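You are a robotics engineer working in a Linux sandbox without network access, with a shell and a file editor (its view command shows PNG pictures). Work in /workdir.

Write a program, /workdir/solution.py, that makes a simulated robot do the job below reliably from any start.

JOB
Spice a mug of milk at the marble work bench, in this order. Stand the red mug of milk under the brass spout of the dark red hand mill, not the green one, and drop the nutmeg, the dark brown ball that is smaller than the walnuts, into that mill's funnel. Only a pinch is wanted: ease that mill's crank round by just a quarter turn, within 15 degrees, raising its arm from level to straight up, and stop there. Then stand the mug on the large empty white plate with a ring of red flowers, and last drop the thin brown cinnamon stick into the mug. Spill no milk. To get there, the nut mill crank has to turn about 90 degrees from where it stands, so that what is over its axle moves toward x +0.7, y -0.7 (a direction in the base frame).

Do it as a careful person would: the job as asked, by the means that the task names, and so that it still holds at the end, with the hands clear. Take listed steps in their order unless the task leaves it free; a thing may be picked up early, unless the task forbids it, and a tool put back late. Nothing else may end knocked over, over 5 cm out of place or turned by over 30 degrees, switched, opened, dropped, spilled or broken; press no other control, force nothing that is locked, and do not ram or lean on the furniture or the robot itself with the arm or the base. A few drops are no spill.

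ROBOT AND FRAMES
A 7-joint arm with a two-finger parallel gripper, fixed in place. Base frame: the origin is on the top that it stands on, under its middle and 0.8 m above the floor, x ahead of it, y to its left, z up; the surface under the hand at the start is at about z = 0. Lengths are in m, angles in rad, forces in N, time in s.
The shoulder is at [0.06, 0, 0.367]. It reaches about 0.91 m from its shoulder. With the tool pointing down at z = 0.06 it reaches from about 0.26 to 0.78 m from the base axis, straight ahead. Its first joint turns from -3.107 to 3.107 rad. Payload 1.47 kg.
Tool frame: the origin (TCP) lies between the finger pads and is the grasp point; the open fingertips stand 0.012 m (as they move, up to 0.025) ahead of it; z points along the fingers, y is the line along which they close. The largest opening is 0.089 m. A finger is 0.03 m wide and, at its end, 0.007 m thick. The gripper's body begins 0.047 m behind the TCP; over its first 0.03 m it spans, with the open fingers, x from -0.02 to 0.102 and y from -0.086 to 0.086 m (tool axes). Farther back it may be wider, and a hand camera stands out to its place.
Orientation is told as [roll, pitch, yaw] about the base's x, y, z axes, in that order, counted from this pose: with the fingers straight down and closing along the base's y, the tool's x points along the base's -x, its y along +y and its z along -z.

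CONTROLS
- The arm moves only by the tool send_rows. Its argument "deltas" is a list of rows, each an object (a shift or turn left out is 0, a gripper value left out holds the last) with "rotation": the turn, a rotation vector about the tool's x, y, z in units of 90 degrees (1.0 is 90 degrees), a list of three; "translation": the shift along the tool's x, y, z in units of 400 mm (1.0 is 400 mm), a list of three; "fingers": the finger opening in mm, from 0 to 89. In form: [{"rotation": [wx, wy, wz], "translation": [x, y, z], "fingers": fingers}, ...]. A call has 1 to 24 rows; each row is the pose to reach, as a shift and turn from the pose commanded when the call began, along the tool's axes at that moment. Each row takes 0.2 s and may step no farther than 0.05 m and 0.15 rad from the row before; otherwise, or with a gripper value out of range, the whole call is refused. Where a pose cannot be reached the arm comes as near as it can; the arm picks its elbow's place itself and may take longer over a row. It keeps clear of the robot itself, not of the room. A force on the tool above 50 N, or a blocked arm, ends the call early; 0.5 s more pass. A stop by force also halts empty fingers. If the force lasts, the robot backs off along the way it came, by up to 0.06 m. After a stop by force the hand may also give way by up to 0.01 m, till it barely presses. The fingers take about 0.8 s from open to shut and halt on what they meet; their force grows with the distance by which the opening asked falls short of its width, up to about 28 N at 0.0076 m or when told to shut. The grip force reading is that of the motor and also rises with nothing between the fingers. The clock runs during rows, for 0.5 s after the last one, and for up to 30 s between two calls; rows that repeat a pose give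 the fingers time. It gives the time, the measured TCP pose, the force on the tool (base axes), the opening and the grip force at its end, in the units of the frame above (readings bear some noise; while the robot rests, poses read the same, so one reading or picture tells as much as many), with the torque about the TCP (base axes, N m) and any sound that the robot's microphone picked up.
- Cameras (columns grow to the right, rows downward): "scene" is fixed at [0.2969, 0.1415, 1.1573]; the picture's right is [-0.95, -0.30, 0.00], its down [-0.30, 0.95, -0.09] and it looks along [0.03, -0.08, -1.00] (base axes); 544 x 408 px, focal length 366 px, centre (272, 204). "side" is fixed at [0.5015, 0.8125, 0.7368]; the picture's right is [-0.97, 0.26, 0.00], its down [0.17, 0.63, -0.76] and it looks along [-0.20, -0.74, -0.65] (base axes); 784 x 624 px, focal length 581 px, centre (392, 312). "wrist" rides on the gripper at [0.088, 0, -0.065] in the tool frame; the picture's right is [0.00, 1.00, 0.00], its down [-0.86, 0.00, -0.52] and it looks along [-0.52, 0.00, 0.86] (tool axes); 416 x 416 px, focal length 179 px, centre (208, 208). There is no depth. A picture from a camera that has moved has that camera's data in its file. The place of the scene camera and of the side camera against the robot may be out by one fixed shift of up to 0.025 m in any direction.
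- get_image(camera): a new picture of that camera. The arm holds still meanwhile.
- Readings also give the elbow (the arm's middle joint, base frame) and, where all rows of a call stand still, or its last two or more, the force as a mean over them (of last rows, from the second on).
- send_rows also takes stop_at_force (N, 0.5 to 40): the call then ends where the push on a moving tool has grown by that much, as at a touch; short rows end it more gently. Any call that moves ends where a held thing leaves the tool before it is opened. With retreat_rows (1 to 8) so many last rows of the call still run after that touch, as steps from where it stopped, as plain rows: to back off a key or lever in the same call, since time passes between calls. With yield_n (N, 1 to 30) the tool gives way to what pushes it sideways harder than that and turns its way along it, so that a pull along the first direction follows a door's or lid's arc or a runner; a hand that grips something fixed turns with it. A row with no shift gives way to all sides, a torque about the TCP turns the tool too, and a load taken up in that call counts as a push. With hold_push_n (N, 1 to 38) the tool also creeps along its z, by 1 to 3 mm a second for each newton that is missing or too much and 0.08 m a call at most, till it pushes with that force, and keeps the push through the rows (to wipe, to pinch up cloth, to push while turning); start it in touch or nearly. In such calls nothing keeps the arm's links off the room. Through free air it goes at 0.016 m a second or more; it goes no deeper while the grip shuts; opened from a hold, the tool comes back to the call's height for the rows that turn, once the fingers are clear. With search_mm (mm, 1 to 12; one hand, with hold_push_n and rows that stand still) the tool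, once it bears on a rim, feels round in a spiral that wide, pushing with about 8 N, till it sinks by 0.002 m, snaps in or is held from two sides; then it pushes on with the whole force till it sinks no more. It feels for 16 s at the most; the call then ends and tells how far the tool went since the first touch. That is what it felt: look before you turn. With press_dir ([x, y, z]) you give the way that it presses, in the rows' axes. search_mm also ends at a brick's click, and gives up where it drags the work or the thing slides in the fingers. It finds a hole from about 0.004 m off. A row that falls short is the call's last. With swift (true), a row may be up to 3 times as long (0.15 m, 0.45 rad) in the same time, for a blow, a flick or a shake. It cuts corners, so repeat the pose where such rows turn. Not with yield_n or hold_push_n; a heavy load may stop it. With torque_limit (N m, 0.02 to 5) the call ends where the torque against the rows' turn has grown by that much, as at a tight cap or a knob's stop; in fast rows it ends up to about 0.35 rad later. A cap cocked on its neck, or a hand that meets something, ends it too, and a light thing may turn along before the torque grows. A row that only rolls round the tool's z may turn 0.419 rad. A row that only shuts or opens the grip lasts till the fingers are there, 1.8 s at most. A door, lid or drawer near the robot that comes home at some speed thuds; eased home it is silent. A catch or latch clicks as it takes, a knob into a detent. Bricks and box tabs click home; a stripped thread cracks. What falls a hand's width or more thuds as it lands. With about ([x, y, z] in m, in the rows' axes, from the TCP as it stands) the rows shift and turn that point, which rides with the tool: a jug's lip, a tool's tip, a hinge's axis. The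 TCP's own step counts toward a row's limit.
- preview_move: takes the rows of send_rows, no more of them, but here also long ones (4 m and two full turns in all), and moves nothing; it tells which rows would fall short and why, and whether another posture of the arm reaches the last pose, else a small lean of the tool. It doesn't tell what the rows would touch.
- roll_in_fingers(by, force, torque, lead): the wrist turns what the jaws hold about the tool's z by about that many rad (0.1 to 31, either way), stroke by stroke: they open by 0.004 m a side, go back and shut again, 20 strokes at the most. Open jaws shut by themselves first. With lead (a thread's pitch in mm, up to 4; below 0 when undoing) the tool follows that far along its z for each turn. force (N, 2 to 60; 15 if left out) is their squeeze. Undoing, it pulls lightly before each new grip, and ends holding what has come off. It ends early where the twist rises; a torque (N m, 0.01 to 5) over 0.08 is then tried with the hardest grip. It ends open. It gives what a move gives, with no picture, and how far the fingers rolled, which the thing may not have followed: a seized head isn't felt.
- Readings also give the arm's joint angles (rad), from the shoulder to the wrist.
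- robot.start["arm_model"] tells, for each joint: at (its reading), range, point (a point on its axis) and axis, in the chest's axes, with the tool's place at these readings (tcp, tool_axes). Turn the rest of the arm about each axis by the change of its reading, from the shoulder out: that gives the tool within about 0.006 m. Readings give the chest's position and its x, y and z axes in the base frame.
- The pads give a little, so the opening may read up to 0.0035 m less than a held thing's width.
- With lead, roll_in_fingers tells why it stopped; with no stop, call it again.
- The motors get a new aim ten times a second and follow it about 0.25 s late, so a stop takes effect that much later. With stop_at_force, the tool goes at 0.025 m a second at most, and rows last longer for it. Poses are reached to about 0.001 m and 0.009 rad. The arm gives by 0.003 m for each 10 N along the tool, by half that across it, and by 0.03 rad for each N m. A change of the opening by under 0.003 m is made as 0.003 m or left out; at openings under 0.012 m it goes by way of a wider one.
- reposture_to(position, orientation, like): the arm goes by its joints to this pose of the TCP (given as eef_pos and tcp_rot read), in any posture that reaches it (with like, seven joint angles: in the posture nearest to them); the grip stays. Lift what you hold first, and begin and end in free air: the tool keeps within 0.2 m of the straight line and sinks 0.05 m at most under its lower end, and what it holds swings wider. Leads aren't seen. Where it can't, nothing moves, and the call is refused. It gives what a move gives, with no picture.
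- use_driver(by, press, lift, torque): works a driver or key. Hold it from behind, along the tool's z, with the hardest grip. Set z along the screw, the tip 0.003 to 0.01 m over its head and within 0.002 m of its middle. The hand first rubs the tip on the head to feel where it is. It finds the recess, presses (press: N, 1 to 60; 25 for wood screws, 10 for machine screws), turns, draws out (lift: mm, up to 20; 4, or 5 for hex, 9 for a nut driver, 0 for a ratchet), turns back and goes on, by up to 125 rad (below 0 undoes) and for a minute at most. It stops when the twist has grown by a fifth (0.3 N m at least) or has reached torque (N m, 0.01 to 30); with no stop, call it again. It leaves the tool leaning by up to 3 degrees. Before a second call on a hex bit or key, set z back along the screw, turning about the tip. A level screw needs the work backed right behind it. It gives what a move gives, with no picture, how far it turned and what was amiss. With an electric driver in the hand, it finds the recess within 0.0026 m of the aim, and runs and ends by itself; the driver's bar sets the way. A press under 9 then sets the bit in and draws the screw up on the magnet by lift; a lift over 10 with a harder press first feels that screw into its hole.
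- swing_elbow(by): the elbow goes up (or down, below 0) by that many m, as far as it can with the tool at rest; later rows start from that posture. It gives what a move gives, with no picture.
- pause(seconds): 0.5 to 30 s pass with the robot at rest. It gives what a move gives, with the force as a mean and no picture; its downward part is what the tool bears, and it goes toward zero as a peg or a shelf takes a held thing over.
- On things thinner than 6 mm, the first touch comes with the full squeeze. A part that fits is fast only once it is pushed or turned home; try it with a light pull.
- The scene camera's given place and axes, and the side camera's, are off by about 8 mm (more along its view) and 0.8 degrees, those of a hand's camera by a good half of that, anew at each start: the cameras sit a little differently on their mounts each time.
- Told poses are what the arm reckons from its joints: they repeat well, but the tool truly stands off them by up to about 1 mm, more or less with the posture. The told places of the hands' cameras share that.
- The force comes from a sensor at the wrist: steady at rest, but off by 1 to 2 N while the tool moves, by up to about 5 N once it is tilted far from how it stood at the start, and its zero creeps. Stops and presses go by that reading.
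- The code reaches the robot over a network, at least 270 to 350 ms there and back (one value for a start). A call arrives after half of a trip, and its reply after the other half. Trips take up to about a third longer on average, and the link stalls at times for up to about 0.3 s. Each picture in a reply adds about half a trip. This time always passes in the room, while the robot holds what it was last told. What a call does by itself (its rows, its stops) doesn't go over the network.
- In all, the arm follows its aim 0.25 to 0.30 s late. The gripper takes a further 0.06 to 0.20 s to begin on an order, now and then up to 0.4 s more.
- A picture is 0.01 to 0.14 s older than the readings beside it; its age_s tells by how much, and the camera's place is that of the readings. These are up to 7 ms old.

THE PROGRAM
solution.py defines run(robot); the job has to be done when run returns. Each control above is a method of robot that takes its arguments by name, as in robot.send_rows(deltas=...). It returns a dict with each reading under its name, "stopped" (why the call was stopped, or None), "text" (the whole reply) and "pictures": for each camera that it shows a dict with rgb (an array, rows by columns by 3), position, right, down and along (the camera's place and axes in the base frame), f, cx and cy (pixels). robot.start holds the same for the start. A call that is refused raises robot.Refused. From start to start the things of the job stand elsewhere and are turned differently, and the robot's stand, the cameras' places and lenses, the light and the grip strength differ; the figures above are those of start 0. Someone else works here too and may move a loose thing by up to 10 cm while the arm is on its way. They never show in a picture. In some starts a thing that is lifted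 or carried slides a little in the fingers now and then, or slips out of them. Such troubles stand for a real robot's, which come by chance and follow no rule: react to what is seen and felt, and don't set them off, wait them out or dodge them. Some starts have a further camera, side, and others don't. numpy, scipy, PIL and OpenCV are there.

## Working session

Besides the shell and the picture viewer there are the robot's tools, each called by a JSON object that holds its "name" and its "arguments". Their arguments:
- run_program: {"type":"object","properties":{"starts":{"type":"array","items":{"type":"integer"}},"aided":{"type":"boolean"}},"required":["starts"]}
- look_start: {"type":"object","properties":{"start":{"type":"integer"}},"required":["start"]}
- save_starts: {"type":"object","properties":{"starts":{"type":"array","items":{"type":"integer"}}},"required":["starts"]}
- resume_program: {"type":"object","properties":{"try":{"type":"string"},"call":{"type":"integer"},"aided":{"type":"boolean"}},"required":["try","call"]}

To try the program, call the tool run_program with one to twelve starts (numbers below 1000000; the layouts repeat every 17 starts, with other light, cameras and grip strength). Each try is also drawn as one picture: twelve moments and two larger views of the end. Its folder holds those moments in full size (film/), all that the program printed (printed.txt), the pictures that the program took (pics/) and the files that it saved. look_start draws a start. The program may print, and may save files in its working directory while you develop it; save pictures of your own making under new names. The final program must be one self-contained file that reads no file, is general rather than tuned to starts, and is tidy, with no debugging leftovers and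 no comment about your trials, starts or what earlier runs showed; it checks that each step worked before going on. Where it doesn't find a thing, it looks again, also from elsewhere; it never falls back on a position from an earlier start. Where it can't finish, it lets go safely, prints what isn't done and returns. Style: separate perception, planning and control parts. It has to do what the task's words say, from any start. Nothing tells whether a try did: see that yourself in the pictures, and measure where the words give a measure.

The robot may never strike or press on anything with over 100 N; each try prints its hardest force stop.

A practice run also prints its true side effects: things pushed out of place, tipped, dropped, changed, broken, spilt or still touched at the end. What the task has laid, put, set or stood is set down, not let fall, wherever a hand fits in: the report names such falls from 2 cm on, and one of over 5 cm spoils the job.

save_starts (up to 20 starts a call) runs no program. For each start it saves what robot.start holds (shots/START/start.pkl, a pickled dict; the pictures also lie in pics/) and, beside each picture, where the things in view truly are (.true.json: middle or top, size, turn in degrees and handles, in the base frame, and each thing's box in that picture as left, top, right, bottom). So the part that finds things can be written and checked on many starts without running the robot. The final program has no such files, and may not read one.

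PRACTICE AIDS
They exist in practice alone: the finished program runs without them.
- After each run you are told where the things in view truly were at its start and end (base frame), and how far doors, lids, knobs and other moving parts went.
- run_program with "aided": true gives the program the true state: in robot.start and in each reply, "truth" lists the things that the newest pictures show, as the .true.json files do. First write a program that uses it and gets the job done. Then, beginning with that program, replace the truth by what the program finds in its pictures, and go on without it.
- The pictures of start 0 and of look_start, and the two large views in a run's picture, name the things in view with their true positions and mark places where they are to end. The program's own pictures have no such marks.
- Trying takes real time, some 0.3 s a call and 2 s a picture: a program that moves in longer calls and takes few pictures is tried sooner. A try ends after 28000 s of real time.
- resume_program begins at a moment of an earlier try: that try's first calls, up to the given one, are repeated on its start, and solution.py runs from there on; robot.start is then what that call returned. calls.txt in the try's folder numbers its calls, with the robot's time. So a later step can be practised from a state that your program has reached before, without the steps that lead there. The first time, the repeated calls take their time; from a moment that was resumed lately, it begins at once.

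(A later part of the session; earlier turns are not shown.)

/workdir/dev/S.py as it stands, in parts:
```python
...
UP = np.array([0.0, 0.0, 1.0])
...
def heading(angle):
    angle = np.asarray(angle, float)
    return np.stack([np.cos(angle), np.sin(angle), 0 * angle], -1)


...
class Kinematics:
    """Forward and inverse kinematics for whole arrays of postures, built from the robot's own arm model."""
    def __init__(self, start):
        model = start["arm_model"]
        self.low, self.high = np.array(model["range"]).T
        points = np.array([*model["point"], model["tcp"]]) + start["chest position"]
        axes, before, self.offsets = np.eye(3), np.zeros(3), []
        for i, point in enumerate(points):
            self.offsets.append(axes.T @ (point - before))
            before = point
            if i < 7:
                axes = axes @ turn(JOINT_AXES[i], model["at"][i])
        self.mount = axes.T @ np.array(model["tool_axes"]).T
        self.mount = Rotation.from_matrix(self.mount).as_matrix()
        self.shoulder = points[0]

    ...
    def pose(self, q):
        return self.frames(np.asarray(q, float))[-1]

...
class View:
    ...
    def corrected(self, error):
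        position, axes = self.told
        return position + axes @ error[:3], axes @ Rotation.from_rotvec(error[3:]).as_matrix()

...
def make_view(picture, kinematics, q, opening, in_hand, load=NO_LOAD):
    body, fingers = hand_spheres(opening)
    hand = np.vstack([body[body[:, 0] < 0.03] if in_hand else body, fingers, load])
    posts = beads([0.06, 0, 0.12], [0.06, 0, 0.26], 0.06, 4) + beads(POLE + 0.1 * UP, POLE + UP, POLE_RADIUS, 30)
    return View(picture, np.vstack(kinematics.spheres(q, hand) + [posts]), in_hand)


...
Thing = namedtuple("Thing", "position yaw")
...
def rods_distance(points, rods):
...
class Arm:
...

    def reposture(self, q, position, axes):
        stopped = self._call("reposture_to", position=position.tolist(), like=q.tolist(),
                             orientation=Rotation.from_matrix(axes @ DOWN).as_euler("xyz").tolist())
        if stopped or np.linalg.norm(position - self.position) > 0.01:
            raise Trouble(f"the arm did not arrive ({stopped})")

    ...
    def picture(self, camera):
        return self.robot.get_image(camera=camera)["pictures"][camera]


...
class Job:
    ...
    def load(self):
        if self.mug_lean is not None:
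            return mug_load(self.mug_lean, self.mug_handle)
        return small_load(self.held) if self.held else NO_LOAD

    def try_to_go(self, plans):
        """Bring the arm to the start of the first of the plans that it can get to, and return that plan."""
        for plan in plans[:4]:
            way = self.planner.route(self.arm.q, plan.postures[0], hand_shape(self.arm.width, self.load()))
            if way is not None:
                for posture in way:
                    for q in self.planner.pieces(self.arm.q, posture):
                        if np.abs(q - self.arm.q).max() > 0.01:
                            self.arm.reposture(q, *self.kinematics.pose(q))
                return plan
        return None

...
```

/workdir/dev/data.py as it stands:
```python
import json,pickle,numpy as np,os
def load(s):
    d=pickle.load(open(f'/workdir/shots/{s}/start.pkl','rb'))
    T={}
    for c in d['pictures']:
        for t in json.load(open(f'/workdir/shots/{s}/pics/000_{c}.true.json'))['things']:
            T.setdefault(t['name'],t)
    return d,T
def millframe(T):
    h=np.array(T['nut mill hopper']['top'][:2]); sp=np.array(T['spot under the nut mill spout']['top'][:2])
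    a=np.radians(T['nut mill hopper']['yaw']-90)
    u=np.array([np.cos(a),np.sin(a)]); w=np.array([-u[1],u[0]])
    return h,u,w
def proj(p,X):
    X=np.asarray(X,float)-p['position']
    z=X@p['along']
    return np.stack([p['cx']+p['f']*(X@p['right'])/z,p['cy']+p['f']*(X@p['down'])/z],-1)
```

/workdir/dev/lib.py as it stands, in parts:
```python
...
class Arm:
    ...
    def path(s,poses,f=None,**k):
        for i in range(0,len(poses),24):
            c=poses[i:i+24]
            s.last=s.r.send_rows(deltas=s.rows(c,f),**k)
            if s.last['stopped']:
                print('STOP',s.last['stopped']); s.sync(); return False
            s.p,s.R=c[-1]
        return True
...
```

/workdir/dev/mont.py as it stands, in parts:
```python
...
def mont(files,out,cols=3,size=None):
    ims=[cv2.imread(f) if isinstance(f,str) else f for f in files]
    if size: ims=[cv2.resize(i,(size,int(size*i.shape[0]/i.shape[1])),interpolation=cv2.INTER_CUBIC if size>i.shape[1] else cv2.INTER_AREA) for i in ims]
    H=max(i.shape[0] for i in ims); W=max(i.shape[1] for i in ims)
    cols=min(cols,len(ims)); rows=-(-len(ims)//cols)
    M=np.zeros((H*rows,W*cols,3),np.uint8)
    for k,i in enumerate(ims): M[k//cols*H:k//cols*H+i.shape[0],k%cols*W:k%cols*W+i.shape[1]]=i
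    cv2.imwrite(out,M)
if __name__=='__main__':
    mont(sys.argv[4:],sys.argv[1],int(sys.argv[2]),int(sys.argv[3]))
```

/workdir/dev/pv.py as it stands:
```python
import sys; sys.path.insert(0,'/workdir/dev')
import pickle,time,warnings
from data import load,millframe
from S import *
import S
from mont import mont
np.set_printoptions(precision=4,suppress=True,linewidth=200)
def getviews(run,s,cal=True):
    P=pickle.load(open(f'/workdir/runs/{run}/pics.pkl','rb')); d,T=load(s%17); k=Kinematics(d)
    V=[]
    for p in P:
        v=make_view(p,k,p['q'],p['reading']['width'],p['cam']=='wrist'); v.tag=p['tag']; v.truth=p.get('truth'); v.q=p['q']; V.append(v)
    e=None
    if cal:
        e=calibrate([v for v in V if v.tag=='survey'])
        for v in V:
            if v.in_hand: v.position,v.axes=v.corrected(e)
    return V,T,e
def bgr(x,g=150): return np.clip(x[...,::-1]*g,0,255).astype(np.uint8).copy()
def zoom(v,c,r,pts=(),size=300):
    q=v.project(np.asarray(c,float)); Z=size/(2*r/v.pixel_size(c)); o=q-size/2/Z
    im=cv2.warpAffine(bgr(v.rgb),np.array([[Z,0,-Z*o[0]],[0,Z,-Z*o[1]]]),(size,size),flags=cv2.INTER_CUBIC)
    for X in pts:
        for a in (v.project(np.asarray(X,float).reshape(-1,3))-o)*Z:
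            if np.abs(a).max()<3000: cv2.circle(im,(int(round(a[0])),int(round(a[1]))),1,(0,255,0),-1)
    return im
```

```bash
cd /workdir; cat > dev/lv.py <<'E'
import sys; sys.path.insert(0,'/workdir/dev')
import pickle,glob,time
from S import *
import S
from mont import mont
from data import millframe
from pv import bgr,zoom
np.set_printoptions(precision=3,suppress=True,linewidth=220)
def getlog(run):
    L=pickle.load(open(glob.glob(f'/workdir/runs/{run}/log.pkl')[0],'rb')); L['k']=Kinematics(L['start']); return L
def view(L,i,cal=True):
    p=L['pics'][i]; v=make_view(p['picture'],L['k'],p['q'],p['width'],True,p['load'])
    if cal: v.position,v.axes=v.corrected(L['error'])
    c=L['calls'][p['call']]; v.tag='<'.join(w for w in c['where'] if w not in('f','picture','see','attempt','run','_run','<module>'))[:60]; v.q=p['q']; v.things=p['things']
    v.truth={t['name']:t for t in c['reply'].get('truth') or []}; return v
def true_thing(T,n):
    t=T[n]; p=np.array(t['centre']); y=np.radians(t['yaw'])
    if 'mug' in n: p=p-0.015*heading(y); p[2]=t['foot_top_z'][0]
    return Thing(p,y)
def trace(L,a=0,b=999,full=False):
    for i,c in enumerate(L['calls']):
        if not a<=i<b: continue
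        w='<'.join(w for w in c['where'] if w not in('f','_call','_rows','attempt','run','_run','try_to_go','go','reposture'))[:44]
        if 'refused' in c: print(i,w,'REFUSED',c['refused'][:40],np.array(c['args'].get('like',0)),np.array(c['args'].get('position',0))); continue
        r=c['reply']
        if c['name']=='get_image': print(i,w,'PIC'); continue
        x=f"{i} {w} t{r['t']:.0f} p{np.array(r['eef_pos'])} w{r['width']*1000:.1f} g{r['grasp_force']:.0f} F{np.array(r['ft_force']).round(1)}"
        if c['name']=='reposture_to' or full: x+=f" q{np.array(r['joint angles']).round(2)}"
        if c['name']=='reposture_to': x+=f" dq{np.abs(np.array(r['joint angles'])-c['args']['like']).max():.2f}"
        print(x,r['stopped'] or '',*[l for l in r['text'].split('\n') if 'sound' in l or 'short' in l])
def sheet(L,idx,out='/workdir/v/m.png',cols=4,size=416):
    ims=[]
    for i in idx:
        v=view(L,i); im=bgr(v.rgb*(0.6+0.4*v.seen[...,None])); im=cv2.resize(im,(size,size)); cv2.putText(im,f'{i} {v.tag}',(3,14),0,0.42,(0,255,0),1); ims.append(im)
    if out: mont(ims,out,cols)
    return ims
if __name__=='__main__':
    L=getlog(sys.argv[1]); trace(L,*map(int,sys.argv[2:4]))
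E
cat dev/mont.py; python3 dev/lv.py 006_start5; for s in 1 6 7 8 12 16; do echo == $s; python3 dev/lv.py 006_start$s | grep -B2 -E "REFUSED|grip<pick" | head -12; done
```

```text
import sys,cv2,numpy as np
def mont(files,out,cols=3,size=None):
    ims=[cv2.imread(f) if isinstance(f,str) else f for f in files]
    if size: ims=[cv2.resize(i,(size,int(size*i.shape[0]/i.shape[1])),interpolation=cv2.INTER_CUBIC if size>i.shape[1] else cv2.INTER_AREA) for i in ims]
    H=max(i.shape[0] for i in ims); W=max(i.shape[1] for i in ims)
    cols=min(cols,len(ims)); rows=-(-len(ims)//cols)
    M=np.zeros((H*rows,W*cols,3),np.uint8)
    for k,i in enumerate(ims): M[k//cols*H:k//cols*H+i.shape[0],k%cols*W:k%cols*W+i.shape[1]]=i
    cv2.imwrite(out,M)
if __name__=='__main__':
    mont(sys.argv[4:],sys.argv[1],int(sys.argv[2]),int(sys.argv[3]))
0 look_at<survey<<module><_run_code t9 p[0.451 0.438 0.364] w88.7 g0 F[0.2 0.  0.3] q[ 1.06  0.63 -0.48  1.1   0.42  1.68 -2.51] dq0.11 
1 look_at<survey<<module><_run_code<_run_modul PIC
2 look_at<survey<<module><_run_code t12 p[0.369 0.281 0.371] w88.7 g0 F[0.1 0.5 0.1] q[ 1.07  0.11 -0.5   1.79  0.28  1.64 -2.62] dq0.04 
3 look_at<survey<<module><_run_code<_run_modul PIC
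4 look_at<survey<<module><_run_code t19 p[0.269 0.176 0.371] w88.7 g0 F[0.2 0.  0.1] q[ 0.48 -0.39  0.34  2.26 -0.1   1.63  2.61] dq0.01 
5 look_at<survey<<module><_run_code<_run_modul PIC
6 look_at<survey<<module><_run_code t23 p[0.629 0.091 0.364] w88.7 g0 F[-0.1  0.1  0.1] q[ 0.18  0.56  0.06  1.14 -0.16  1.65  2.59] dq0.04 
7 look_at<survey<<module><_run_code<_run_modul PIC
8 look_at<survey<<module><_run_code t31 p[0.47  0.036 0.364] w88.7 g0 F[0.1 0.1 0.5] q[ 0.06 -0.08 -0.06  2.01  0.17  1.39 -2.4 ] dq0.03 
9 look_at<survey<<module><_run_code<_run_modul PIC
10 look_at<survey<<module><_run_code t34 p[ 0.315 -0.12   0.364] w88.7 g0 F[0.  0.1 0.2] q[ 0.36 -0.64 -0.68  2.35 -0.25  1.53 -2.49] dq0.00 
11 look_at<survey<<module><_run_code<_run_modul PIC
12 look_at<survey<<module><_run_code t41 p[ 0.213 -0.327  0.371] w88.7 g0 F[ 0.1 -0.1  0.3] q[-0.44 -0.14 -0.48  2.04 -0.32  1.59  2.56] dq0.04 
13 look_at<survey<<module><_run_code<_run_modul PIC
14 look_at<survey<<module><_run_code t43 p[ 0.185 -0.236  0.344] w88.7 g0 F[0.1 0.1 0.5] q[-0.12  0.04 -0.98  2.04  0.02  1.91  2.33] dq0.01 
15 look_at<survey<<module><_run_code t45 p[ 0.21  -0.176  0.393] w88.7 g0 F[-0.2  0.4  0.4] q[ 0.19  0.23 -1.48  2.03  0.37  2.24  2.09] dq0.02 
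16 look_at<survey<<module><_run_code t47 p[ 0.019 -0.27   0.371] w88.7 g0 F[-0.2  0.   0.3] q[ 0.39  0.62 -2.22  2.22  0.19  1.7   2.42] dq0.01 
17 look_at<survey<<module><_run_code<_run_modul PIC
18 take_mug<move_mug<mug_to_mill t60 p[ 0.23  -0.034  0.297] w88.7 g0 F[-0.4  0.1  0.4] q[ 0.75  0.43 -1.01  2.21  0.11  2.06  0.72] dq0.03 
19 take_mug<move_mug<mug_to_mill t62 p[0.35  0.016 0.124] w88.7 g0 F[0.3 0.  0.2] q[ 0.79  0.35 -0.41  2.39 -0.37  1.09 -0.4 ] dq0.00 
20 take_mug<move_mug<mug_to_mill<<module><_run_ PIC
21 follow<take_mug<move_mug<mug_to_mill<<module t64 p[ 0.339 -0.002  0.102] w88.7 g0 F[0.3 0.1 0.3] 
22 feel<take_mug<move_mug<mug_to_mill<<module> t68 p[ 0.32  -0.038  0.056] w88.7 g0 F[0.1 0.1 0.1] 
23 grip<take_mug<move_mug<mug_to_mill<<module> t70 p[ 0.32  -0.038  0.057] w73.2 g28 F[-0.1  0.   0.4] 
24 follow<carry<move_mug<mug_to_mill<<module> t72 p[ 0.319 -0.038  0.092] w73.2 g28 F[ 0.2 -0.1 -2.3] 
25 follow<carry<move_mug<mug_to_mill<<module> t76 p[ 0.528 -0.069  0.093] w73.2 g28 F[ 0.4 -0.2 -2.2] 
26 follow<carry<move_mug<mug_to_mill<<module> t79 p[ 0.573 -0.146  0.07 ] w73.2 g28 F[ 0.5  0.  -2. ] 
27 feel<set_mug_down<move_mug<mug_to_mill<<modu t81 p[ 0.574 -0.145  0.056] w73.2 g27 F[ 0.5 -0.3 -1.5] stopped in row 5: the force on the tool changed by as much as was asked; the commanded pose now lies on the row's line, as far along as the tool got
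28 grip<set_mug_down<move_mug<mug_to_mill<<modu t83 p[ 0.573 -0.146  0.056] w88.3 g0 F[ 0.4 -0.1  0.5] 
29 follow<set_mug_down<move_mug<mug_to_mill<<mo t85 p[ 0.542 -0.091  0.124] w88.3 g0 F[ 0.4 -0.1  0.3] 
30 look_at<locate<mug_to_mill<<module> t88 p[ 0.554 -0.074  0.155] w88.3 g0 F[ 0.3 -0.2  0.1] q[ 0.3   0.36 -0.41  2.18 -0.02  0.57 -1.9 ] dq0.03 
31 look_at<locate<mug_to_mill<<module><_run_cod PIC
32 pick<nutmeg_to_funnel<<module> t91 p[0.357 0.174 0.127] w88.3 g0 F[0.3 0.  0.2] q[ 0.45  0.04  0.08  2.7  -0.01  0.41 -1.17] dq0.04 
33 pick<nutmeg_to_funnel<<module><_run_code<_ru PIC
34 follow<pick<nutmeg_to_funnel<<module><_run_c t95 p[0.357 0.176 0.054] w49.6 g0 F[ 0.2 -0.4  0.2] 
35 feel<pick<nutmeg_to_funnel<<module><_run_cod t97 p[0.356 0.176 0.027] w49.6 g0 F[ 0.4 -0.3  0.6] 
36 grip<pick<nutmeg_to_funnel<<module><_run_cod t98 p[0.355 0.176 0.027] w15.2 g28 F[ 0.3 -0.2  0.6] 
37 follow<pick<nutmeg_to_funnel<<module><_run_c t101 p[0.356 0.176 0.117] w14.9 g28 F[0.2 0.1 0.5] 
38 nutmeg_to_funnel<<module><_run_code t102 p[0.355 0.176 0.158] w14.9 g28 F[0.  0.1 0.2] q[ 0.42 -0.08  0.12  2.7   0.02  0.52 -1.18] dq0.01 
39 nutmeg_to_funnel<<module><_run_code t106 p[ 0.638 -0.212  0.366] w14.9 g28 F[ 0.5 -0.1  0.2] q[ 0.06  0.19 -0.38  1.88 -0.26  0.66 -2.48] dq0.01 
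40 follow<let_drop<nutmeg_to_funnel<<module><_r t108 p[ 0.645 -0.221  0.273] w14.9 g28 F[ 0.4 -0.2  0.5] 
41 grip<let_drop<nutmeg_to_funnel<<module><_run t109 p[ 0.645 -0.221  0.274] w33.5 g0 F[0.4 0.  0.2] 
42 follow<let_drop<nutmeg_to_funnel<<module><_r t112 p[ 0.639 -0.215  0.366] w33.5 g0 F[0.4 0.  0.3] 
43 grip<let_drop<nutmeg_to_funnel<<module><_run t114 p[ 0.639 -0.215  0.366] w88.7 g0 F[ 0.4 -0.1  0.4] 
44 nutmeg_to_funnel<<module><_run_code<_run_mod PIC
45 turn_crank<<module><_run_code t118 p[ 0.585 -0.24   0.448] w88.7 g0 F[ 0.4 -0.3  0.6] q[ 0.56 -0.09 -0.72  2.27  1.14 -0.38 -2.12] dq0.06 
46 turn_crank<<module><_run_code t120 p[ 0.444 -0.198  0.234] w88.7 g0 F[ 0.3 -0.1  0.8] q[ 0.63  0.39 -0.62  2.83  0.83 -0.91 -1.44] dq0.01 
47 turn_crank<<module><_run_code<_run_module_as PIC
48 follow<turn_crank<<module><_run_code<_run_mo t122 p[ 0.461 -0.218  0.222] w49.9 g0 F[ 0.3 -0.2  0.7] 
49 feel<turn_crank<<module><_run_code<_run_modu t125 p[ 0.491 -0.257  0.194] w49.9 g0 F[ 0.2 -0.4  0.4] 
50 grip<turn_crank<<module><_run_code<_run_modu t127 p[ 0.49  -0.257  0.194] w22.3 g28 F[-0.2  1.2  0.4] 
51 follow<turn_crank<<module><_run_code<_run_mo t132 p[ 0.552 -0.317  0.28 ] w22.3 g28 F[-4.3  4.5 -1.2] 
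52 grip<turn_crank<<module><_run_code<_run_modu t134 p[ 0.552 -0.317  0.28 ] w49.6 g0 F[ 0.4 -0.2  0.4] 
53 follow<turn_crank<<module><_run_code<_run_mo t136 p[ 0.529 -0.282  0.355] w49.6 g0 F[ 0.4 -0.2  0.4] 
54 grip<turn_crank<<module><_run_code<_run_modu t138 p[ 0.53  -0.282  0.355] w88.7 g0 F[ 0.5 -0.2  0.3] 
55 read_crank<turn_crank<<module><_run_code<_ru PIC
56 take_mug<move_mug<mug_to_plate t142 p[0.708 0.237 0.587] w88.7 g0 F[ 0.4 -0.2  0.5] q[ 1.4   0.24 -1.13  1.75  0.03  0.17 -0.56] dq0.01 
57 take_mug<move_mug<mug_to_plate t145 p[ 0.542 -0.092  0.124] w88.7 g0 F[ 0.5 -0.1  0.3] q[ 0.21  0.4  -0.22  2.31 -1.55  0.58 -0.66] dq0.01 
58 take_mug<move_mug<mug_to_plate<<module><_run PIC
59 follow<take_mug<move_mug<mug_to_plate<<modul t148 p[ 0.552 -0.108  0.102] w88.7 g0 F[ 0.6 -0.5  0.4] 
60 feel<take_mug<move_mug<mug_to_plate<<module> t152 p[ 0.574 -0.145  0.056] w88.7 g0 F[0.5 0.1 0.5] 
61 grip<take_mug<move_mug<mug_to_plate<<module> t154 p[ 0.574 -0.145  0.056] w73.2 g28 F[0.4 0.1 0.5] 
62 follow<carry<move_mug<mug_to_plate<<module> t158 p[ 0.529 -0.068  0.101] w73.2 g27 F[ 0.4  0.  -1.9] 
63 follow<carry<move_mug<mug_to_plate<<module> t161 p[0.576 0.217 0.101] w73.2 g28 F[ 0.3 -0.1 -1.8] 
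64 follow<carry<move_mug<mug_to_plate<<module> t166 p[0.469 0.487 0.1  ] w73.2 g27 F[ 0.9 -0.3 -1.9] 
65 plate_under_mug<move_mug<mug_to_plate<<modul PIC
66 follow<carry<move_mug<mug_to_plate<<module> t168 p[0.463 0.491 0.079] w73.2 g28 F[ 0.3 -0.3 -1.9] 
67 feel<set_mug_down<move_mug<mug_to_plate<<mod t170 p[0.463 0.491 0.062] w73.2 g28 F[ 0.6 -0.2 -1.6] stopped in row 6: the force on the tool changed by as much as was asked; the commanded pose now lies on the row's line, as far along as the tool got
68 grip<set_mug_down<move_mug<mug_to_plate<<mod t171 p[0.463 0.491 0.062] w88.3 g0 F[ 0.4 -0.3  0.5] 
69 follow<set_mug_down<move_mug<mug_to_plate<<m t174 p[0.399 0.491 0.13 ] w88.3 g0 F[0.3 0.  0.3] 
70 look_at<locate<mug_to_plate<<module> t176 p[0.458 0.482 0.182] w88.3 g0 F[ 0.2 -0.2  0.2] q[ 0.57  0.52  0.31  1.94 -0.51  0.33  0.48] dq0.01 
71 look_at<locate<mug_to_plate<<module><_run_co PIC
72 look_at<locate<mug_to_plate<<module> t180 p[0.51  0.424 0.26 ] w88.3 g0 F[ 0.4 -0.3  0.3] q[ 0.53  0.61  0.35  1.42 -0.31  1.19  2.  ] dq0.00 
73 look_at<locate<mug_to_plate<<module><_run_co PIC
74 look_at<locate<mug_to_plate<<module> t182 p[0.461 0.497 0.181] w88.3 g0 F[-0.2  0.   0.2] q[ 0.8   0.75  0.3   1.44 -0.69  1.08  1.91] dq0.04 
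75 look_at<locate<mug_to_plate<<module><_run_co PIC
76 mug_to_plate<<module><_run_code<_run_module_ PIC
77 look_at<locate<mug_to_plate<<module> t184 p[0.458 0.498 0.174] w88.3 g0 F[ 0.1 -0.2  0.1] q[ 0.76  0.77  0.35  1.45 -0.74  1.08  1.94] dq0.01 
78 look_at<locate<mug_to_plate<<module><_run_co PIC
79 look_at<locate<mug_to_plate<<module> t187 p[0.471 0.491 0.262] w88.3 g0 F[ 0.2 -0.1  0. ] q[ 0.86  0.86  0.28  1.   -0.54  1.54  2.19] dq0.05 
80 look_at<locate<mug_to_plate<<module><_run_co PIC
81 look_at<locate<mug_to_plate<<module> t193 p[0.468 0.489 0.263] w88.3 g0 F[0.2 0.1 0.2] q[ 0.65  0.87  0.2   0.97  0.19  1.51 -2.12] dq0.02 
82 look_at<locate<mug_to_plate<<module><_run_co PIC
83 look_at<locate<mug_to_plate<<module> t196 p[0.489 0.482 0.174] w88.3 g0 F[0.2 0.2 0.2] q[ 0.62  1.    0.2   0.99  0.17  1.38 -2.18] dq0.04 
84 look_at<locate<mug_to_plate<<module><_run_co PIC
85 pick<cinnamon_to_mug<<module> t199 p[0.441 0.596 0.234] w88.3 g0 F[0.  0.1 0.3] q[ 0.46  0.71  0.56  1.69  1.34  0.36 -1.78] dq0.02 
86 pick<cinnamon_to_mug<<module> t202 p[0.204 0.233 0.129] w88.3 g0 F[ 0.5 -0.1  0.3] q[ 0.28  0.43  0.95  2.4   2.51 -0.66 -1.34] dq0.05 
87 pick<cinnamon_to_mug<<module><_run_code<_run PIC
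88 follow<pick<cinnamon_to_mug<<module><_run_co t205 p[0.204 0.227 0.056] w43.7 g0 F[ 0.5 -0.1  0.6] 
89 feel<pick<cinnamon_to_mug<<module><_run_code t207 p[0.204 0.225 0.029] w43.7 g0 F[0.6 0.2 0.2] 
90 grip<pick<cinnamon_to_mug<<module><_run_code t208 p[0.205 0.225 0.032] w2.5 g24 F[ 1.  -0.4  9.3] 
91 grip<recover<<module><_run_code<_run_module_ t211 p[0.205 0.227 0.033] w31.9 g0 F[ 0.4 -0.4  0.6] 
92 follow<recover<<module><_run_code<_run_modul t213 p[0.205 0.231 0.108] w31.9 g0 F[ 0.4 -0.2  0.3] 
93 grip<recover<<module><_run_code<_run_module_ t215 p[0.205 0.231 0.109] w88.7 g0 F[0.4 0.  0.3] 
94 pick<cinnamon_to_mug<<module> t217 p[0.205 0.224 0.127] w88.7 g0 F[0.6 0.1 0.4] q[ 0.2   0.33  0.97  2.48  2.58 -0.54 -1.25] dq0.01 
95 pick<cinnamon_to_mug<<module><_run_code<_run PIC
96 pick<cinnamon_to_mug<<module> t219 p[0.206 0.232 0.126] w88.7 g0 F[0.6 0.  0.6] q[ 0.17  0.38  1.03  2.46  2.5  -0.57 -1.4 ] dq0.05 
97 pick<cinnamon_to_mug<<module><_run_code<_run PIC
98 follow<pick<cinnamon_to_mug<<module><_run_co t222 p[0.205 0.232 0.054] w42.8 g0 F[0.5 0.  0.3] 
99 feel<pick<cinnamon_to_mug<<module><_run_code t224 p[0.206 0.233 0.028] w42.8 g0 F[ 0.7 -0.1  0.5] 
100 grip<pick<cinnamon_to_mug<<module><_run_code t226 p[0.206 0.232 0.029] w6.5 g28 F[ 0.8 -1.4  5.1] 
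101 follow<pick<cinnamon_to_mug<<module><_run_co t228 p[0.206 0.233 0.115] w5.6 g26 F[0.6 0.  0.1] 
102 cinnamon_to_mug<<module><_run_code REFUSED it found no way there; nothing moved [ 0.136  0.587  0.653  1.994  1.339  0.372 -2.185] [0.472 0.457 0.19 ]
103 look_at<locate<known<pick<cinnamon_to_mug t230 p[0.162 0.253 0.262] w5.6 g27 F[ 0.7 -0.3  0.3] q[ 0.38  0.19  1.27  2.3   2.57 -1.1  -0.61] dq0.00 
104 look_at<locate<known<pick<cinnamon_to_mug PIC
105 look_at<locate<known<pick<cinnamon_to_mug t234 p[0.424 0.406 0.178] w5.6 g27 F[ 0.3 -0.2  0.5] q[ 0.35  0.77  0.9   1.75  1.96 -0.82 -1.84] dq0.01 
106 look_at<locate<known<pick<cinnamon_to_mug PIC
== 1
33 follow<pick<nutmeg_to_funnel<<module><_run_c t89 p[ 0.391 -0.023  0.056] w49.9 g0 F[ 0.2 -0.2  0.6] 
34 feel<pick<nutmeg_to_funnel<<module><_run_cod t91 p[ 0.387 -0.026  0.029] w49.9 g0 F[ 0.2 -0.1  0.3] 
35 grip<pick<nutmeg_to_funnel<<module><_run_cod t93 p[ 0.387 -0.026  0.028] w18.9 g27 F[-0.3  0.   0.6] 
== 6
29 follow<pick<nutmeg_to_funnel<<module><_run_c t89 p[ 0.419 -0.382  0.056] w50.1 g0 F[ 0.1  0.2 -0.2] 
30 feel<pick<nutmeg_to_funnel<<module><_run_cod t91 p[ 0.42  -0.382  0.026] w50.1 g0 F[ 0.2  0.  -0.2] 
31 grip<pick<nutmeg_to_funnel<<module><_run_cod t93 p[ 0.42  -0.382  0.026] w14.4 g28 F[ 0.1 -0.1  0. ] 
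32 follow<pick<nutmeg_to_funnel<<module><_run_c t95 p[ 0.421 -0.382  0.117] w14.0 g28 F[ 0.3  0.2 -0.3] 
33 nutmeg_to_funnel<<module><_run_code REFUSED it found no way there; nothing moved [-0.669  0.591  0.503  1.567  1.465 -0.18  -0.069] [ 0.744 -0.289  0.351]
--
43 look_at<locate<pick<nutmeg_to_funnel t110 p[-0.205 -0.256  0.274] w14.0 g28 F[ 0.1  0.2 -0.5] q[-2.39  0.37  0.34  1.86  2.65 -1.2  -0.76] dq0.05 
44 look_at<locate<pick<nutmeg_to_funnel<<module PIC
45 look_at<locate<pick<nutmeg_to_funnel REFUSED it found no way there; nothing moved [-2.364  0.119  0.057  2.104  1.502 -0.034 -1.494] [-0.408 -0.39   0.362]
--
50 look_at<locate<pick<nutmeg_to_funnel t117 p[-0.261 -0.133  0.185] w14.0 g28 F[-0.1 -0.1 -0.1] q[-2.62  0.43  0.22  2.06  2.58 -0.93 -0.7 ] dq0.05 
51 look_at<locate<pick<nutmeg_to_funnel<<module PIC
== 7
36 follow<pick<nutmeg_to_funnel<<module><_run_c t82 p[ 0.262 -0.056  0.056] w50.0 g0 F[0.  0.7 0. ] 
37 feel<pick<nutmeg_to_funnel<<module><_run_cod t84 p[ 0.263 -0.048  0.031] w50.0 g0 F[-0.4  0.3  0.6] 
38 grip<pick<nutmeg_to_funnel<<module><_run_cod t85 p[ 0.264 -0.048  0.03 ] w14.8 g28 F[0.1 0.6 0.5] 
39 follow<pick<nutmeg_to_funnel<<module><_run_c t88 p[ 0.265 -0.071  0.116] w14.8 g28 F[0.1 0.2 0.1] 
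40 nutmeg_to_funnel<<module><_run_code t90 p[ 0.533 -0.048  0.29 ] w14.4 g28 F[0.4 0.1 0.2] q[ 0.03  0.05 -0.53  2.4  -1.72 -0.52  0.58] dq0.05 
41 nutmeg_to_funnel<<module><_run_code REFUSED it found no way there; nothing moved [-0.051  0.171 -0.258  1.883 -0.3    0.668  0.686] [ 0.636 -0.211  0.37 ]
== 8
33 follow<pick<nutmeg_to_funnel<<module><_run_c t95 p[0.318 0.257 0.055] w50.3 g0 F[ 0.2 -0.1  0.1] 
34 feel<pick<nutmeg_to_funnel<<module><_run_cod t97 p[0.32  0.256 0.027] w50.3 g0 F[ 0.2 -0.1  0. ] 
35 grip<pick<nutmeg_to_funnel<<module><_run_cod t99 p[0.32  0.256 0.027] w19.5 g23 F[ 0.  -0.1 -0.1] 
36 follow<pick<nutmeg_to_funnel<<module><_run_c t101 p[0.319 0.256 0.117] w19.5 g23 F[-0.1 -0.4 -0.2] 
37 nutmeg_to_funnel<<module><_run_code REFUSED it found no way there; nothing moved [ 0.979  0.359 -0.641  1.851 -1.55   0.328 -1.373] [0.698 0.24  0.374]
== 12
36 follow<pick<nutmeg_to_funnel<<module><_run_c t98 p[0.274 0.084 0.056] w49.9 g0 F[ 0.1  0.3 -0.3] 
37 feel<pick<nutmeg_to_funnel<<module><_run_cod t100 p[0.271 0.081 0.029] w49.9 g0 F[ 0.1  0.4 -0.1] 
38 grip<pick<nutmeg_to_funnel<<module><_run_cod t102 p[0.271 0.082 0.029] w15.1 g28 F[ 0.1  0.2 -0.2] 
39 follow<pick<nutmeg_to_funnel<<module><_run_c t104 p[0.279 0.09  0.118] w15.1 g28 F[ 0.1  0.2 -0.6] 
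40 nutmeg_to_funnel<<module><_run_code REFUSED it found no way there; nothing moved [-0.494  0.059  0.684  2.355  1.485  0.055  0.338] [0.589 0.042 0.273]
--
43 look_at<locate<known<pick<nutmeg_to_funnel t110 p[0.214 0.287 0.261] w14.8 g28 F[-0.1  0.6 -0.1] q[-0.23  0.4   1.86  2.45  2.17 -1.   -1.12] dq0.03 
44 look_at<locate<known<pick<nutmeg_to_funnel PIC
45 look_at<locate<known<pick<nutmeg_to_funnel REFUSED it found no way there; nothing moved [ 0.059  0.551  1.227  2.097  0.99  -0.246 -0.887] [0.368 0.561 0.323]
== 16
32 follow<pick<nutmeg_to_funnel<<module><_run_c t97 p[ 0.308 -0.102  0.057] w49.9 g0 F[ 0.5  0.2 -0.1] 
33 feel<pick<nutmeg_to_funnel<<module><_run_cod t99 p[ 0.302 -0.1    0.03 ] w49.9 g0 F[ 0.7 -0.4 -0.1] 
34 grip<pick<nutmeg_to_funnel<<module><_run_cod t101 p[ 0.302 -0.1    0.03 ] w14.4 g28 F[ 0.3 -0.2  0. ] 
```

```bash
cd /workdir; cat > /tmp/f.py <<'E'
import sys; sys.path.insert(0,'/workdir/dev')
from lv import *
for s in (1,3,5,6,7,8,12,16):
    L=getlog(f'006_start{s}'); k=L['k']; q=np.array(L['start']['joint angles']); w=0.089; seen=set()
    for i,c in enumerate(L['calls']):
        if c['name']=='reposture_to':
            like=np.array(c['args']['like']); Q=np.linspace(q,like,30); p,R=k.pose(Q); tilt=np.degrees(np.arccos(np.clip(-R[:,2,2],-1,1)))
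            up=R[0].T@UP; ch=np.degrees(np.arccos(np.clip((R@up)[:,2],-1,1)))
            if w<0.03 or 'refused' in c: print(s,i,'REF' if 'refused' in c else 'ok ',f'tilt {tilt[0]:.0f} {tilt.max():.0f} {tilt[-1]:.0f} change {ch.max():.0f} {ch[-1]:.0f} stray {rods_distance(p,[(p[0],p[-1]+1e-6,0)]).max():.2f} dq {np.abs(like-q).max():.1f}',q.round(2),like.round(2))
        if 'reply' in c and 'joint angles' in c['reply']:
            q=np.array(c['reply']['joint angles']); w=c['reply']['width']
            for key in c['reply']:
                if key not in seen and i>0: print('  new key',s,i,key,c['reply'][key])
                seen.add(key)
L=getlog('006_start6'); print(L['calls'][31]['reply']['text'][:1500])
E
python3 /tmp/f.py; cat runs/006_start6/calls.txt | sed -n 28,36p | cut -c1-200; ls runs/006_start6
```

```text
  new key 1 20 joints allow a turn about the tool's z of [4.189, -3.142]
  new key 1 22 mean force [1.3, -0.84, 1.21]
  new key 1 26 stopped in row 5 the force on the tool changed by as much as was asked; the commanded pose now lies on the row's line, as far along as the tool got
1 37 ok  tilt 9 15 15 change 7 7 stray 0.01 dq 0.7 [ 0.03  0.08 -0.03  2.66 -0.27  0.5  -0.8 ] [ 0.02 -0.1   0.04  2.34 -0.09  1.15 -0.56]
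1 38 ok  tilt 15 29 29 change 43 43 stray 0.03 dq 1.2 [ 0.06 -0.1  -0.    2.34 -0.09  1.15 -0.56] [-0.06  0.18 -0.26  1.88 -0.29  0.66  0.68]
  new key 3 21 joints allow a turn about the tool's z of [4.189, -3.142]
  new key 3 23 mean force [0.17, -0.12, 0.64]
  new key 3 27 stopped in row 2 the force on the tool changed by as much as was asked; the commanded pose now lies on the row's line, as far along as the tool got
  new key 5 21 joints allow a turn about the tool's z of [4.538, -2.793]
  new key 5 23 mean force [0.05, 0.12, 0.43]
  new key 5 27 stopped in row 5 the force on the tool changed by as much as was asked; the commanded pose now lies on the row's line, as far along as the tool got
5 38 ok  tilt 0 0 0 change 0 0 stray 0.00 dq 0.2 [ 0.42  0.07  0.12  2.7  -0.02  0.37 -1.15] [ 0.41 -0.07  0.13  2.7   0.02  0.52 -1.18]
5 39 ok  tilt 0 29 29 change 29 29 stray 0.08 dq 1.3 [ 0.42 -0.08  0.12  2.7   0.02  0.52 -1.18] [ 0.05  0.19 -0.38  1.88 -0.26  0.65 -2.49]
  new key 5 67 stopped in row 6 the force on the tool changed by as much as was asked; the commanded pose now lies on the row's line, as far along as the tool got
5 102 REF tilt 0 52 52 change 52 52 stray 0.04 dq 1.1 [ 0.22  0.41  0.98  2.47  2.45 -0.54 -1.34] [ 0.14  0.59  0.65  1.99  1.34  0.37 -2.18]
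5 103 ok  tilt 0 23 23 change 22 22 stray 0.01 dq 0.7 [ 0.22  0.41  0.98  2.47  2.45 -0.54 -1.34] [ 0.38  0.19  1.27  2.3   2.57 -1.1  -0.61]
5 105 ok  tilt 22 23 23 change 7 0 stray 0.04 dq 1.2 [ 0.38  0.19  1.27  2.3   2.57 -1.1  -0.61] [ 0.35  0.76  0.9   1.76  1.98 -0.82 -1.85]
  new key 6 16 joints allow a turn about the tool's z of [2.793, -4.712]
  new key 6 18 mean force [-0.26, 0.19, 2.3]
  new key 6 22 stopped in row 5 the force on the tool changed by as much as was asked; the commanded pose now lies on the row's line, as far along as the tool got
6 33 REF tilt 0 59 59 change 59 59 stray 0.09 dq 1.1 [-1.09  1.04  0.57  1.2   2.58 -1.05  0.7 ] [-0.67  0.59  0.5   1.57  1.46 -0.18 -0.07]
6 34 ok  tilt 0 17 17 change 17 17 stray 0.03 dq 1.1 [-1.09  1.04  0.57  1.2   2.58 -1.05  0.7 ] [-1.43  0.39  0.32  1.88  2.61 -0.91 -0.45]
6 35 ok  tilt 17 23 23 change 19 19 stray 0.04 dq 1.1 [-1.42  0.38  0.31  1.88  2.62 -0.9  -0.46] [-1.77 -0.27  0.08  2.57  2.63 -0.76 -1.59]
6 37 ok  tilt 22 23 23 change 0 0 stray 0.01 dq 0.4 [-1.8  -0.27  0.1   2.57  2.65 -0.76 -1.61] [-1.95  0.09 -0.07  2.46  2.4  -0.44 -1.63]
6 39 ok  tilt 22 22 9 change 14 14 stray 0.01 dq 0.7 [-1.92  0.09 -0.1   2.45  2.42 -0.44 -1.65] [-2.48  0.51  0.38  2.06  2.62 -0.7  -0.95]
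6 41 ok  tilt 9 23 23 change 14 14 stray 0.00 dq 0.2 [-2.47  0.51  0.37  2.06  2.63 -0.7  -0.96] [-2.24  0.45  0.27  2.02  2.52 -0.93 -0.77]
6 43 ok  tilt 23 23 23 change 0 0 stray 0.00 dq 0.3 [-2.26  0.46  0.29  2.02  2.51 -0.94 -0.75] [-2.43  0.38  0.39  1.86  2.64 -1.21 -0.75]
6 45 REF tilt 23 53 53 change 30 30 stray 0.05 dq 1.2 [-2.39  0.37  0.34  1.86  2.65 -1.2  -0.76] [-2.36  0.12  0.06  2.1   1.5  -0.03 -1.49]
6 46 ok  tilt 23 23 9 change 14 14 stray 0.01 dq 0.4 [-2.39  0.37  0.34  1.86  2.65 -1.2  -0.76] [-2.54  0.56  0.45  2.    2.6  -0.77 -0.69]
6 48 ok  tilt 9 23 23 change 14 14 stray 0.00 dq 0.2 [-2.54  0.56  0.44  2.    2.61 -0.77 -0.71] [-2.34  0.47  0.39  2.03  2.47 -0.95 -0.72]
6 50 ok  tilt 22 23 23 change 0 0 stray 0.01 dq 0.2 [-2.37  0.47  0.42  2.03  2.46 -0.96 -0.71] [-2.58  0.42  0.18  2.06  2.6  -0.92 -0.72]
6 52 REF tilt 23 36 35 change 27 27 stray 0.04 dq 1.2 [-2.62  0.43  0.22  2.06  2.58 -0.93 -0.7 ] [-2.59  0.29 -0.02  2.29  1.37 -0.15 -0.23]
6 53 REF tilt 23 36 35 change 27 27 stray 0.04 dq 1.2 [-2.62  0.43  0.22  2.06  2.58 -0.93 -0.7 ] [-2.59  0.29 -0.02  2.29  1.37 -0.15 -0.23]
6 54 REF tilt 23 36 35 change 27 27 stray 0.04 dq 1.2 [-2.62  0.43  0.22  2.06  2.58 -0.93 -0.7 ] [-2.6   0.29 -0.01  2.29  1.37 -0.15 -0.23]
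  new key 7 22 joints allow a turn about the tool's z of [3.491, -2.793]
  new key 7 24 mean force [0.27, -0.16, 0.41]
  new key 7 28 stopped in row 5 the force on the tool changed by as much as was asked; the commanded pose now lies on the row's line, as far along as the tool got
7 40 ok  tilt 17 44 44 change 30 30 stray 0.03 dq 0.8 [-0.18  0.35 -0.59  2.54 -2.47 -0.66  0.1 ] [ 0.08  0.05 -0.58  2.4  -1.71 -0.52  0.58]
7 41 REF tilt 44 50 29 change 24 24 stray 0.02 dq 1.4 [ 0.03  0.05 -0.53  2.4  -1.72 -0.52  0.58] [-0.05  0.17 -0.26  1.88 -0.3   0.67  0.69]
7 42 ok  tilt 44 44 23 change 27 27 stray 0.11 dq 0.9 [ 0.03  0.05 -0.53  2.4  -1.72 -0.52  0.58] [ 0.41 -0.12  0.31  2.47 -2.58 -0.9   1.12]
7 44 ok  tilt 23 23 23 change 0 0 stray 0.02 dq 0.7 [ 0.42 -0.12  0.3   2.47 -2.58 -0.9   1.13] [ 0.41  0.29  0.09  2.17 -2.55 -0.48  1.83]
  new key 8 18 joints allow a turn about the tool's z of [4.887, -2.443]
  new key 8 20 mean force [-0.21, -0.22, -0.05]
  new key 8 24 stopped in row 5 the force on the tool changed by as much as was asked; the commanded pose now lies on the row's line, as far along as the tool got
  new key 8 25 stopped in row 2 the force on the tool changed by as much as was asked; the commanded pose now lies on the row's line, as far along as the tool got
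8 37 REF tilt 0 64 64 change 64 64 stray 0.11 dq 1.0 [ 1.26  0.56 -0.65  2.09 -2.59 -0.66 -0.56] [ 0.98  0.36 -0.64  1.85 -1.55  0.33 -1.37]
8 38 ok  tilt 0 23 23 change 22 22 stray 0.01 dq 1.3 [ 1.26  0.56 -0.65  2.09 -2.59 -0.66 -0.56] [ 1.85  0.12 -1.09  2.3  -2.63 -1.06  0.7 ]
8 40 ok  tilt 23 23 23 change 13 0 stray 0.04 dq 1.7 [ 1.86  0.12 -1.1   2.3  -2.63 -1.06  0.7 ] [ 1.2   0.99 -0.75  1.18 -2.21 -0.9   2.41]
  new key 12 22 joints allow a turn about the tool's z of [3.316, -2.793]
  new key 12 24 mean force [-0.45, 0.75, 0.38]
  new key 12 28 stopped in row 5 the force on the tool changed by as much as was asked; the commanded pose now lies on the row's line, as far along as the tool got
12 40 REF tilt 9 42 42 change 46 46 stray 0.05 dq 1.0 [-0.27  0.41  0.9   2.48  2.52 -0.64  0.29] [-0.49  0.06  0.68  2.36  1.48  0.06  0.34]
12 41 ok  tilt 9 9 5 change 5 3 stray 0.03 dq 1.4 [-0.27  0.41  0.9   2.48  2.52 -0.64  0.29] [-0.17  0.41  1.81  2.37  2.54 -0.98 -1.1 ]
12 43 ok  tilt 5 22 22 change 17 17 stray 0.00 dq 0.3 [-0.14  0.45  1.82  2.38  2.5  -1.   -1.05] [-0.25  0.37  1.87  2.44  2.2  -0.98 -1.15]
12 45 REF tilt 23 55 55 change 37 37 stray 0.01 dq 1.2 [-0.23  0.4   1.86  2.45  2.17 -1.   -1.12] [ 0.06  0.55  1.23  2.1   0.99 -0.25 -0.89]
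  new key 16 19 joints allow a turn about the tool's z of [2.967, -3.84]
  new key 16 21 mean force [0.16, 0.03, -0.42]
  new key 16 25 stopped in row 5 the force on the tool changed by as much as was asked; the commanded pose now lies on the row's line, as far along as the tool got
16 36 ok  tilt 17 17 9 change 21 21 stray 0.01 dq 0.4 [-1.84  0.45  1.35  2.61 -0.6   0.86 -2.65] [-1.77  0.46  1.25  2.22 -0.46  0.73 -2.49]
16 37 ok  tilt 9 29 29 change 28 28 stray 0.04 dq 0.5 [-1.78  0.46  1.26  2.22 -0.45  0.73 -2.49] [-1.94  0.42  0.95  1.71 -0.78  0.84 -2.24]
t: 93.0
eef_pos: [0.4196, -0.3819, 0.0264]
tcp_rot: [0.005, -0.002, -1.174]
ft_force: [0.1, -0.1, 0.0]
mean force: [0.07, 0.15, -0.04]
moment: [0.01, 0.01, 0.0]
width: 0.0144
grasp_force: 28.3
joint angles: [-1.051, 1.203, 0.508, 1.161, 2.538, -0.918, 0.719]
elbow: [0.2259, -0.2388, 0.43]
joints allow a turn about the tool's z of: [2.618, -4.014]
chest position: [0.0, 0.0002, 0.367]
chest axes: [[1.0, 0.0, 0.0], [0.0, 1.0, 0.0], [0.0, 0.0, 1.0]]
28 85.5 s reposture_to
29 86.0 s get_image
30 89.2 s send_rows
31 91.2 s send_rows
32 93.0 s send_rows
33 95.3 s send_rows
34 98.3 s reposture_to
35 100.8 s reposture_to
36 101.2 s get_image
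calls.txt
film
film.png
log.pkl
pics
printed.txt
solution.py
```

```bash
cd /workdir; python3 - <<'E'
import sys; sys.path.insert(0,'/workdir/dev')
from lv import *
L=getlog('006_start5'); sheet(L,range(8,28),cols=5,size=380)
E
```

```text
(no output)
```

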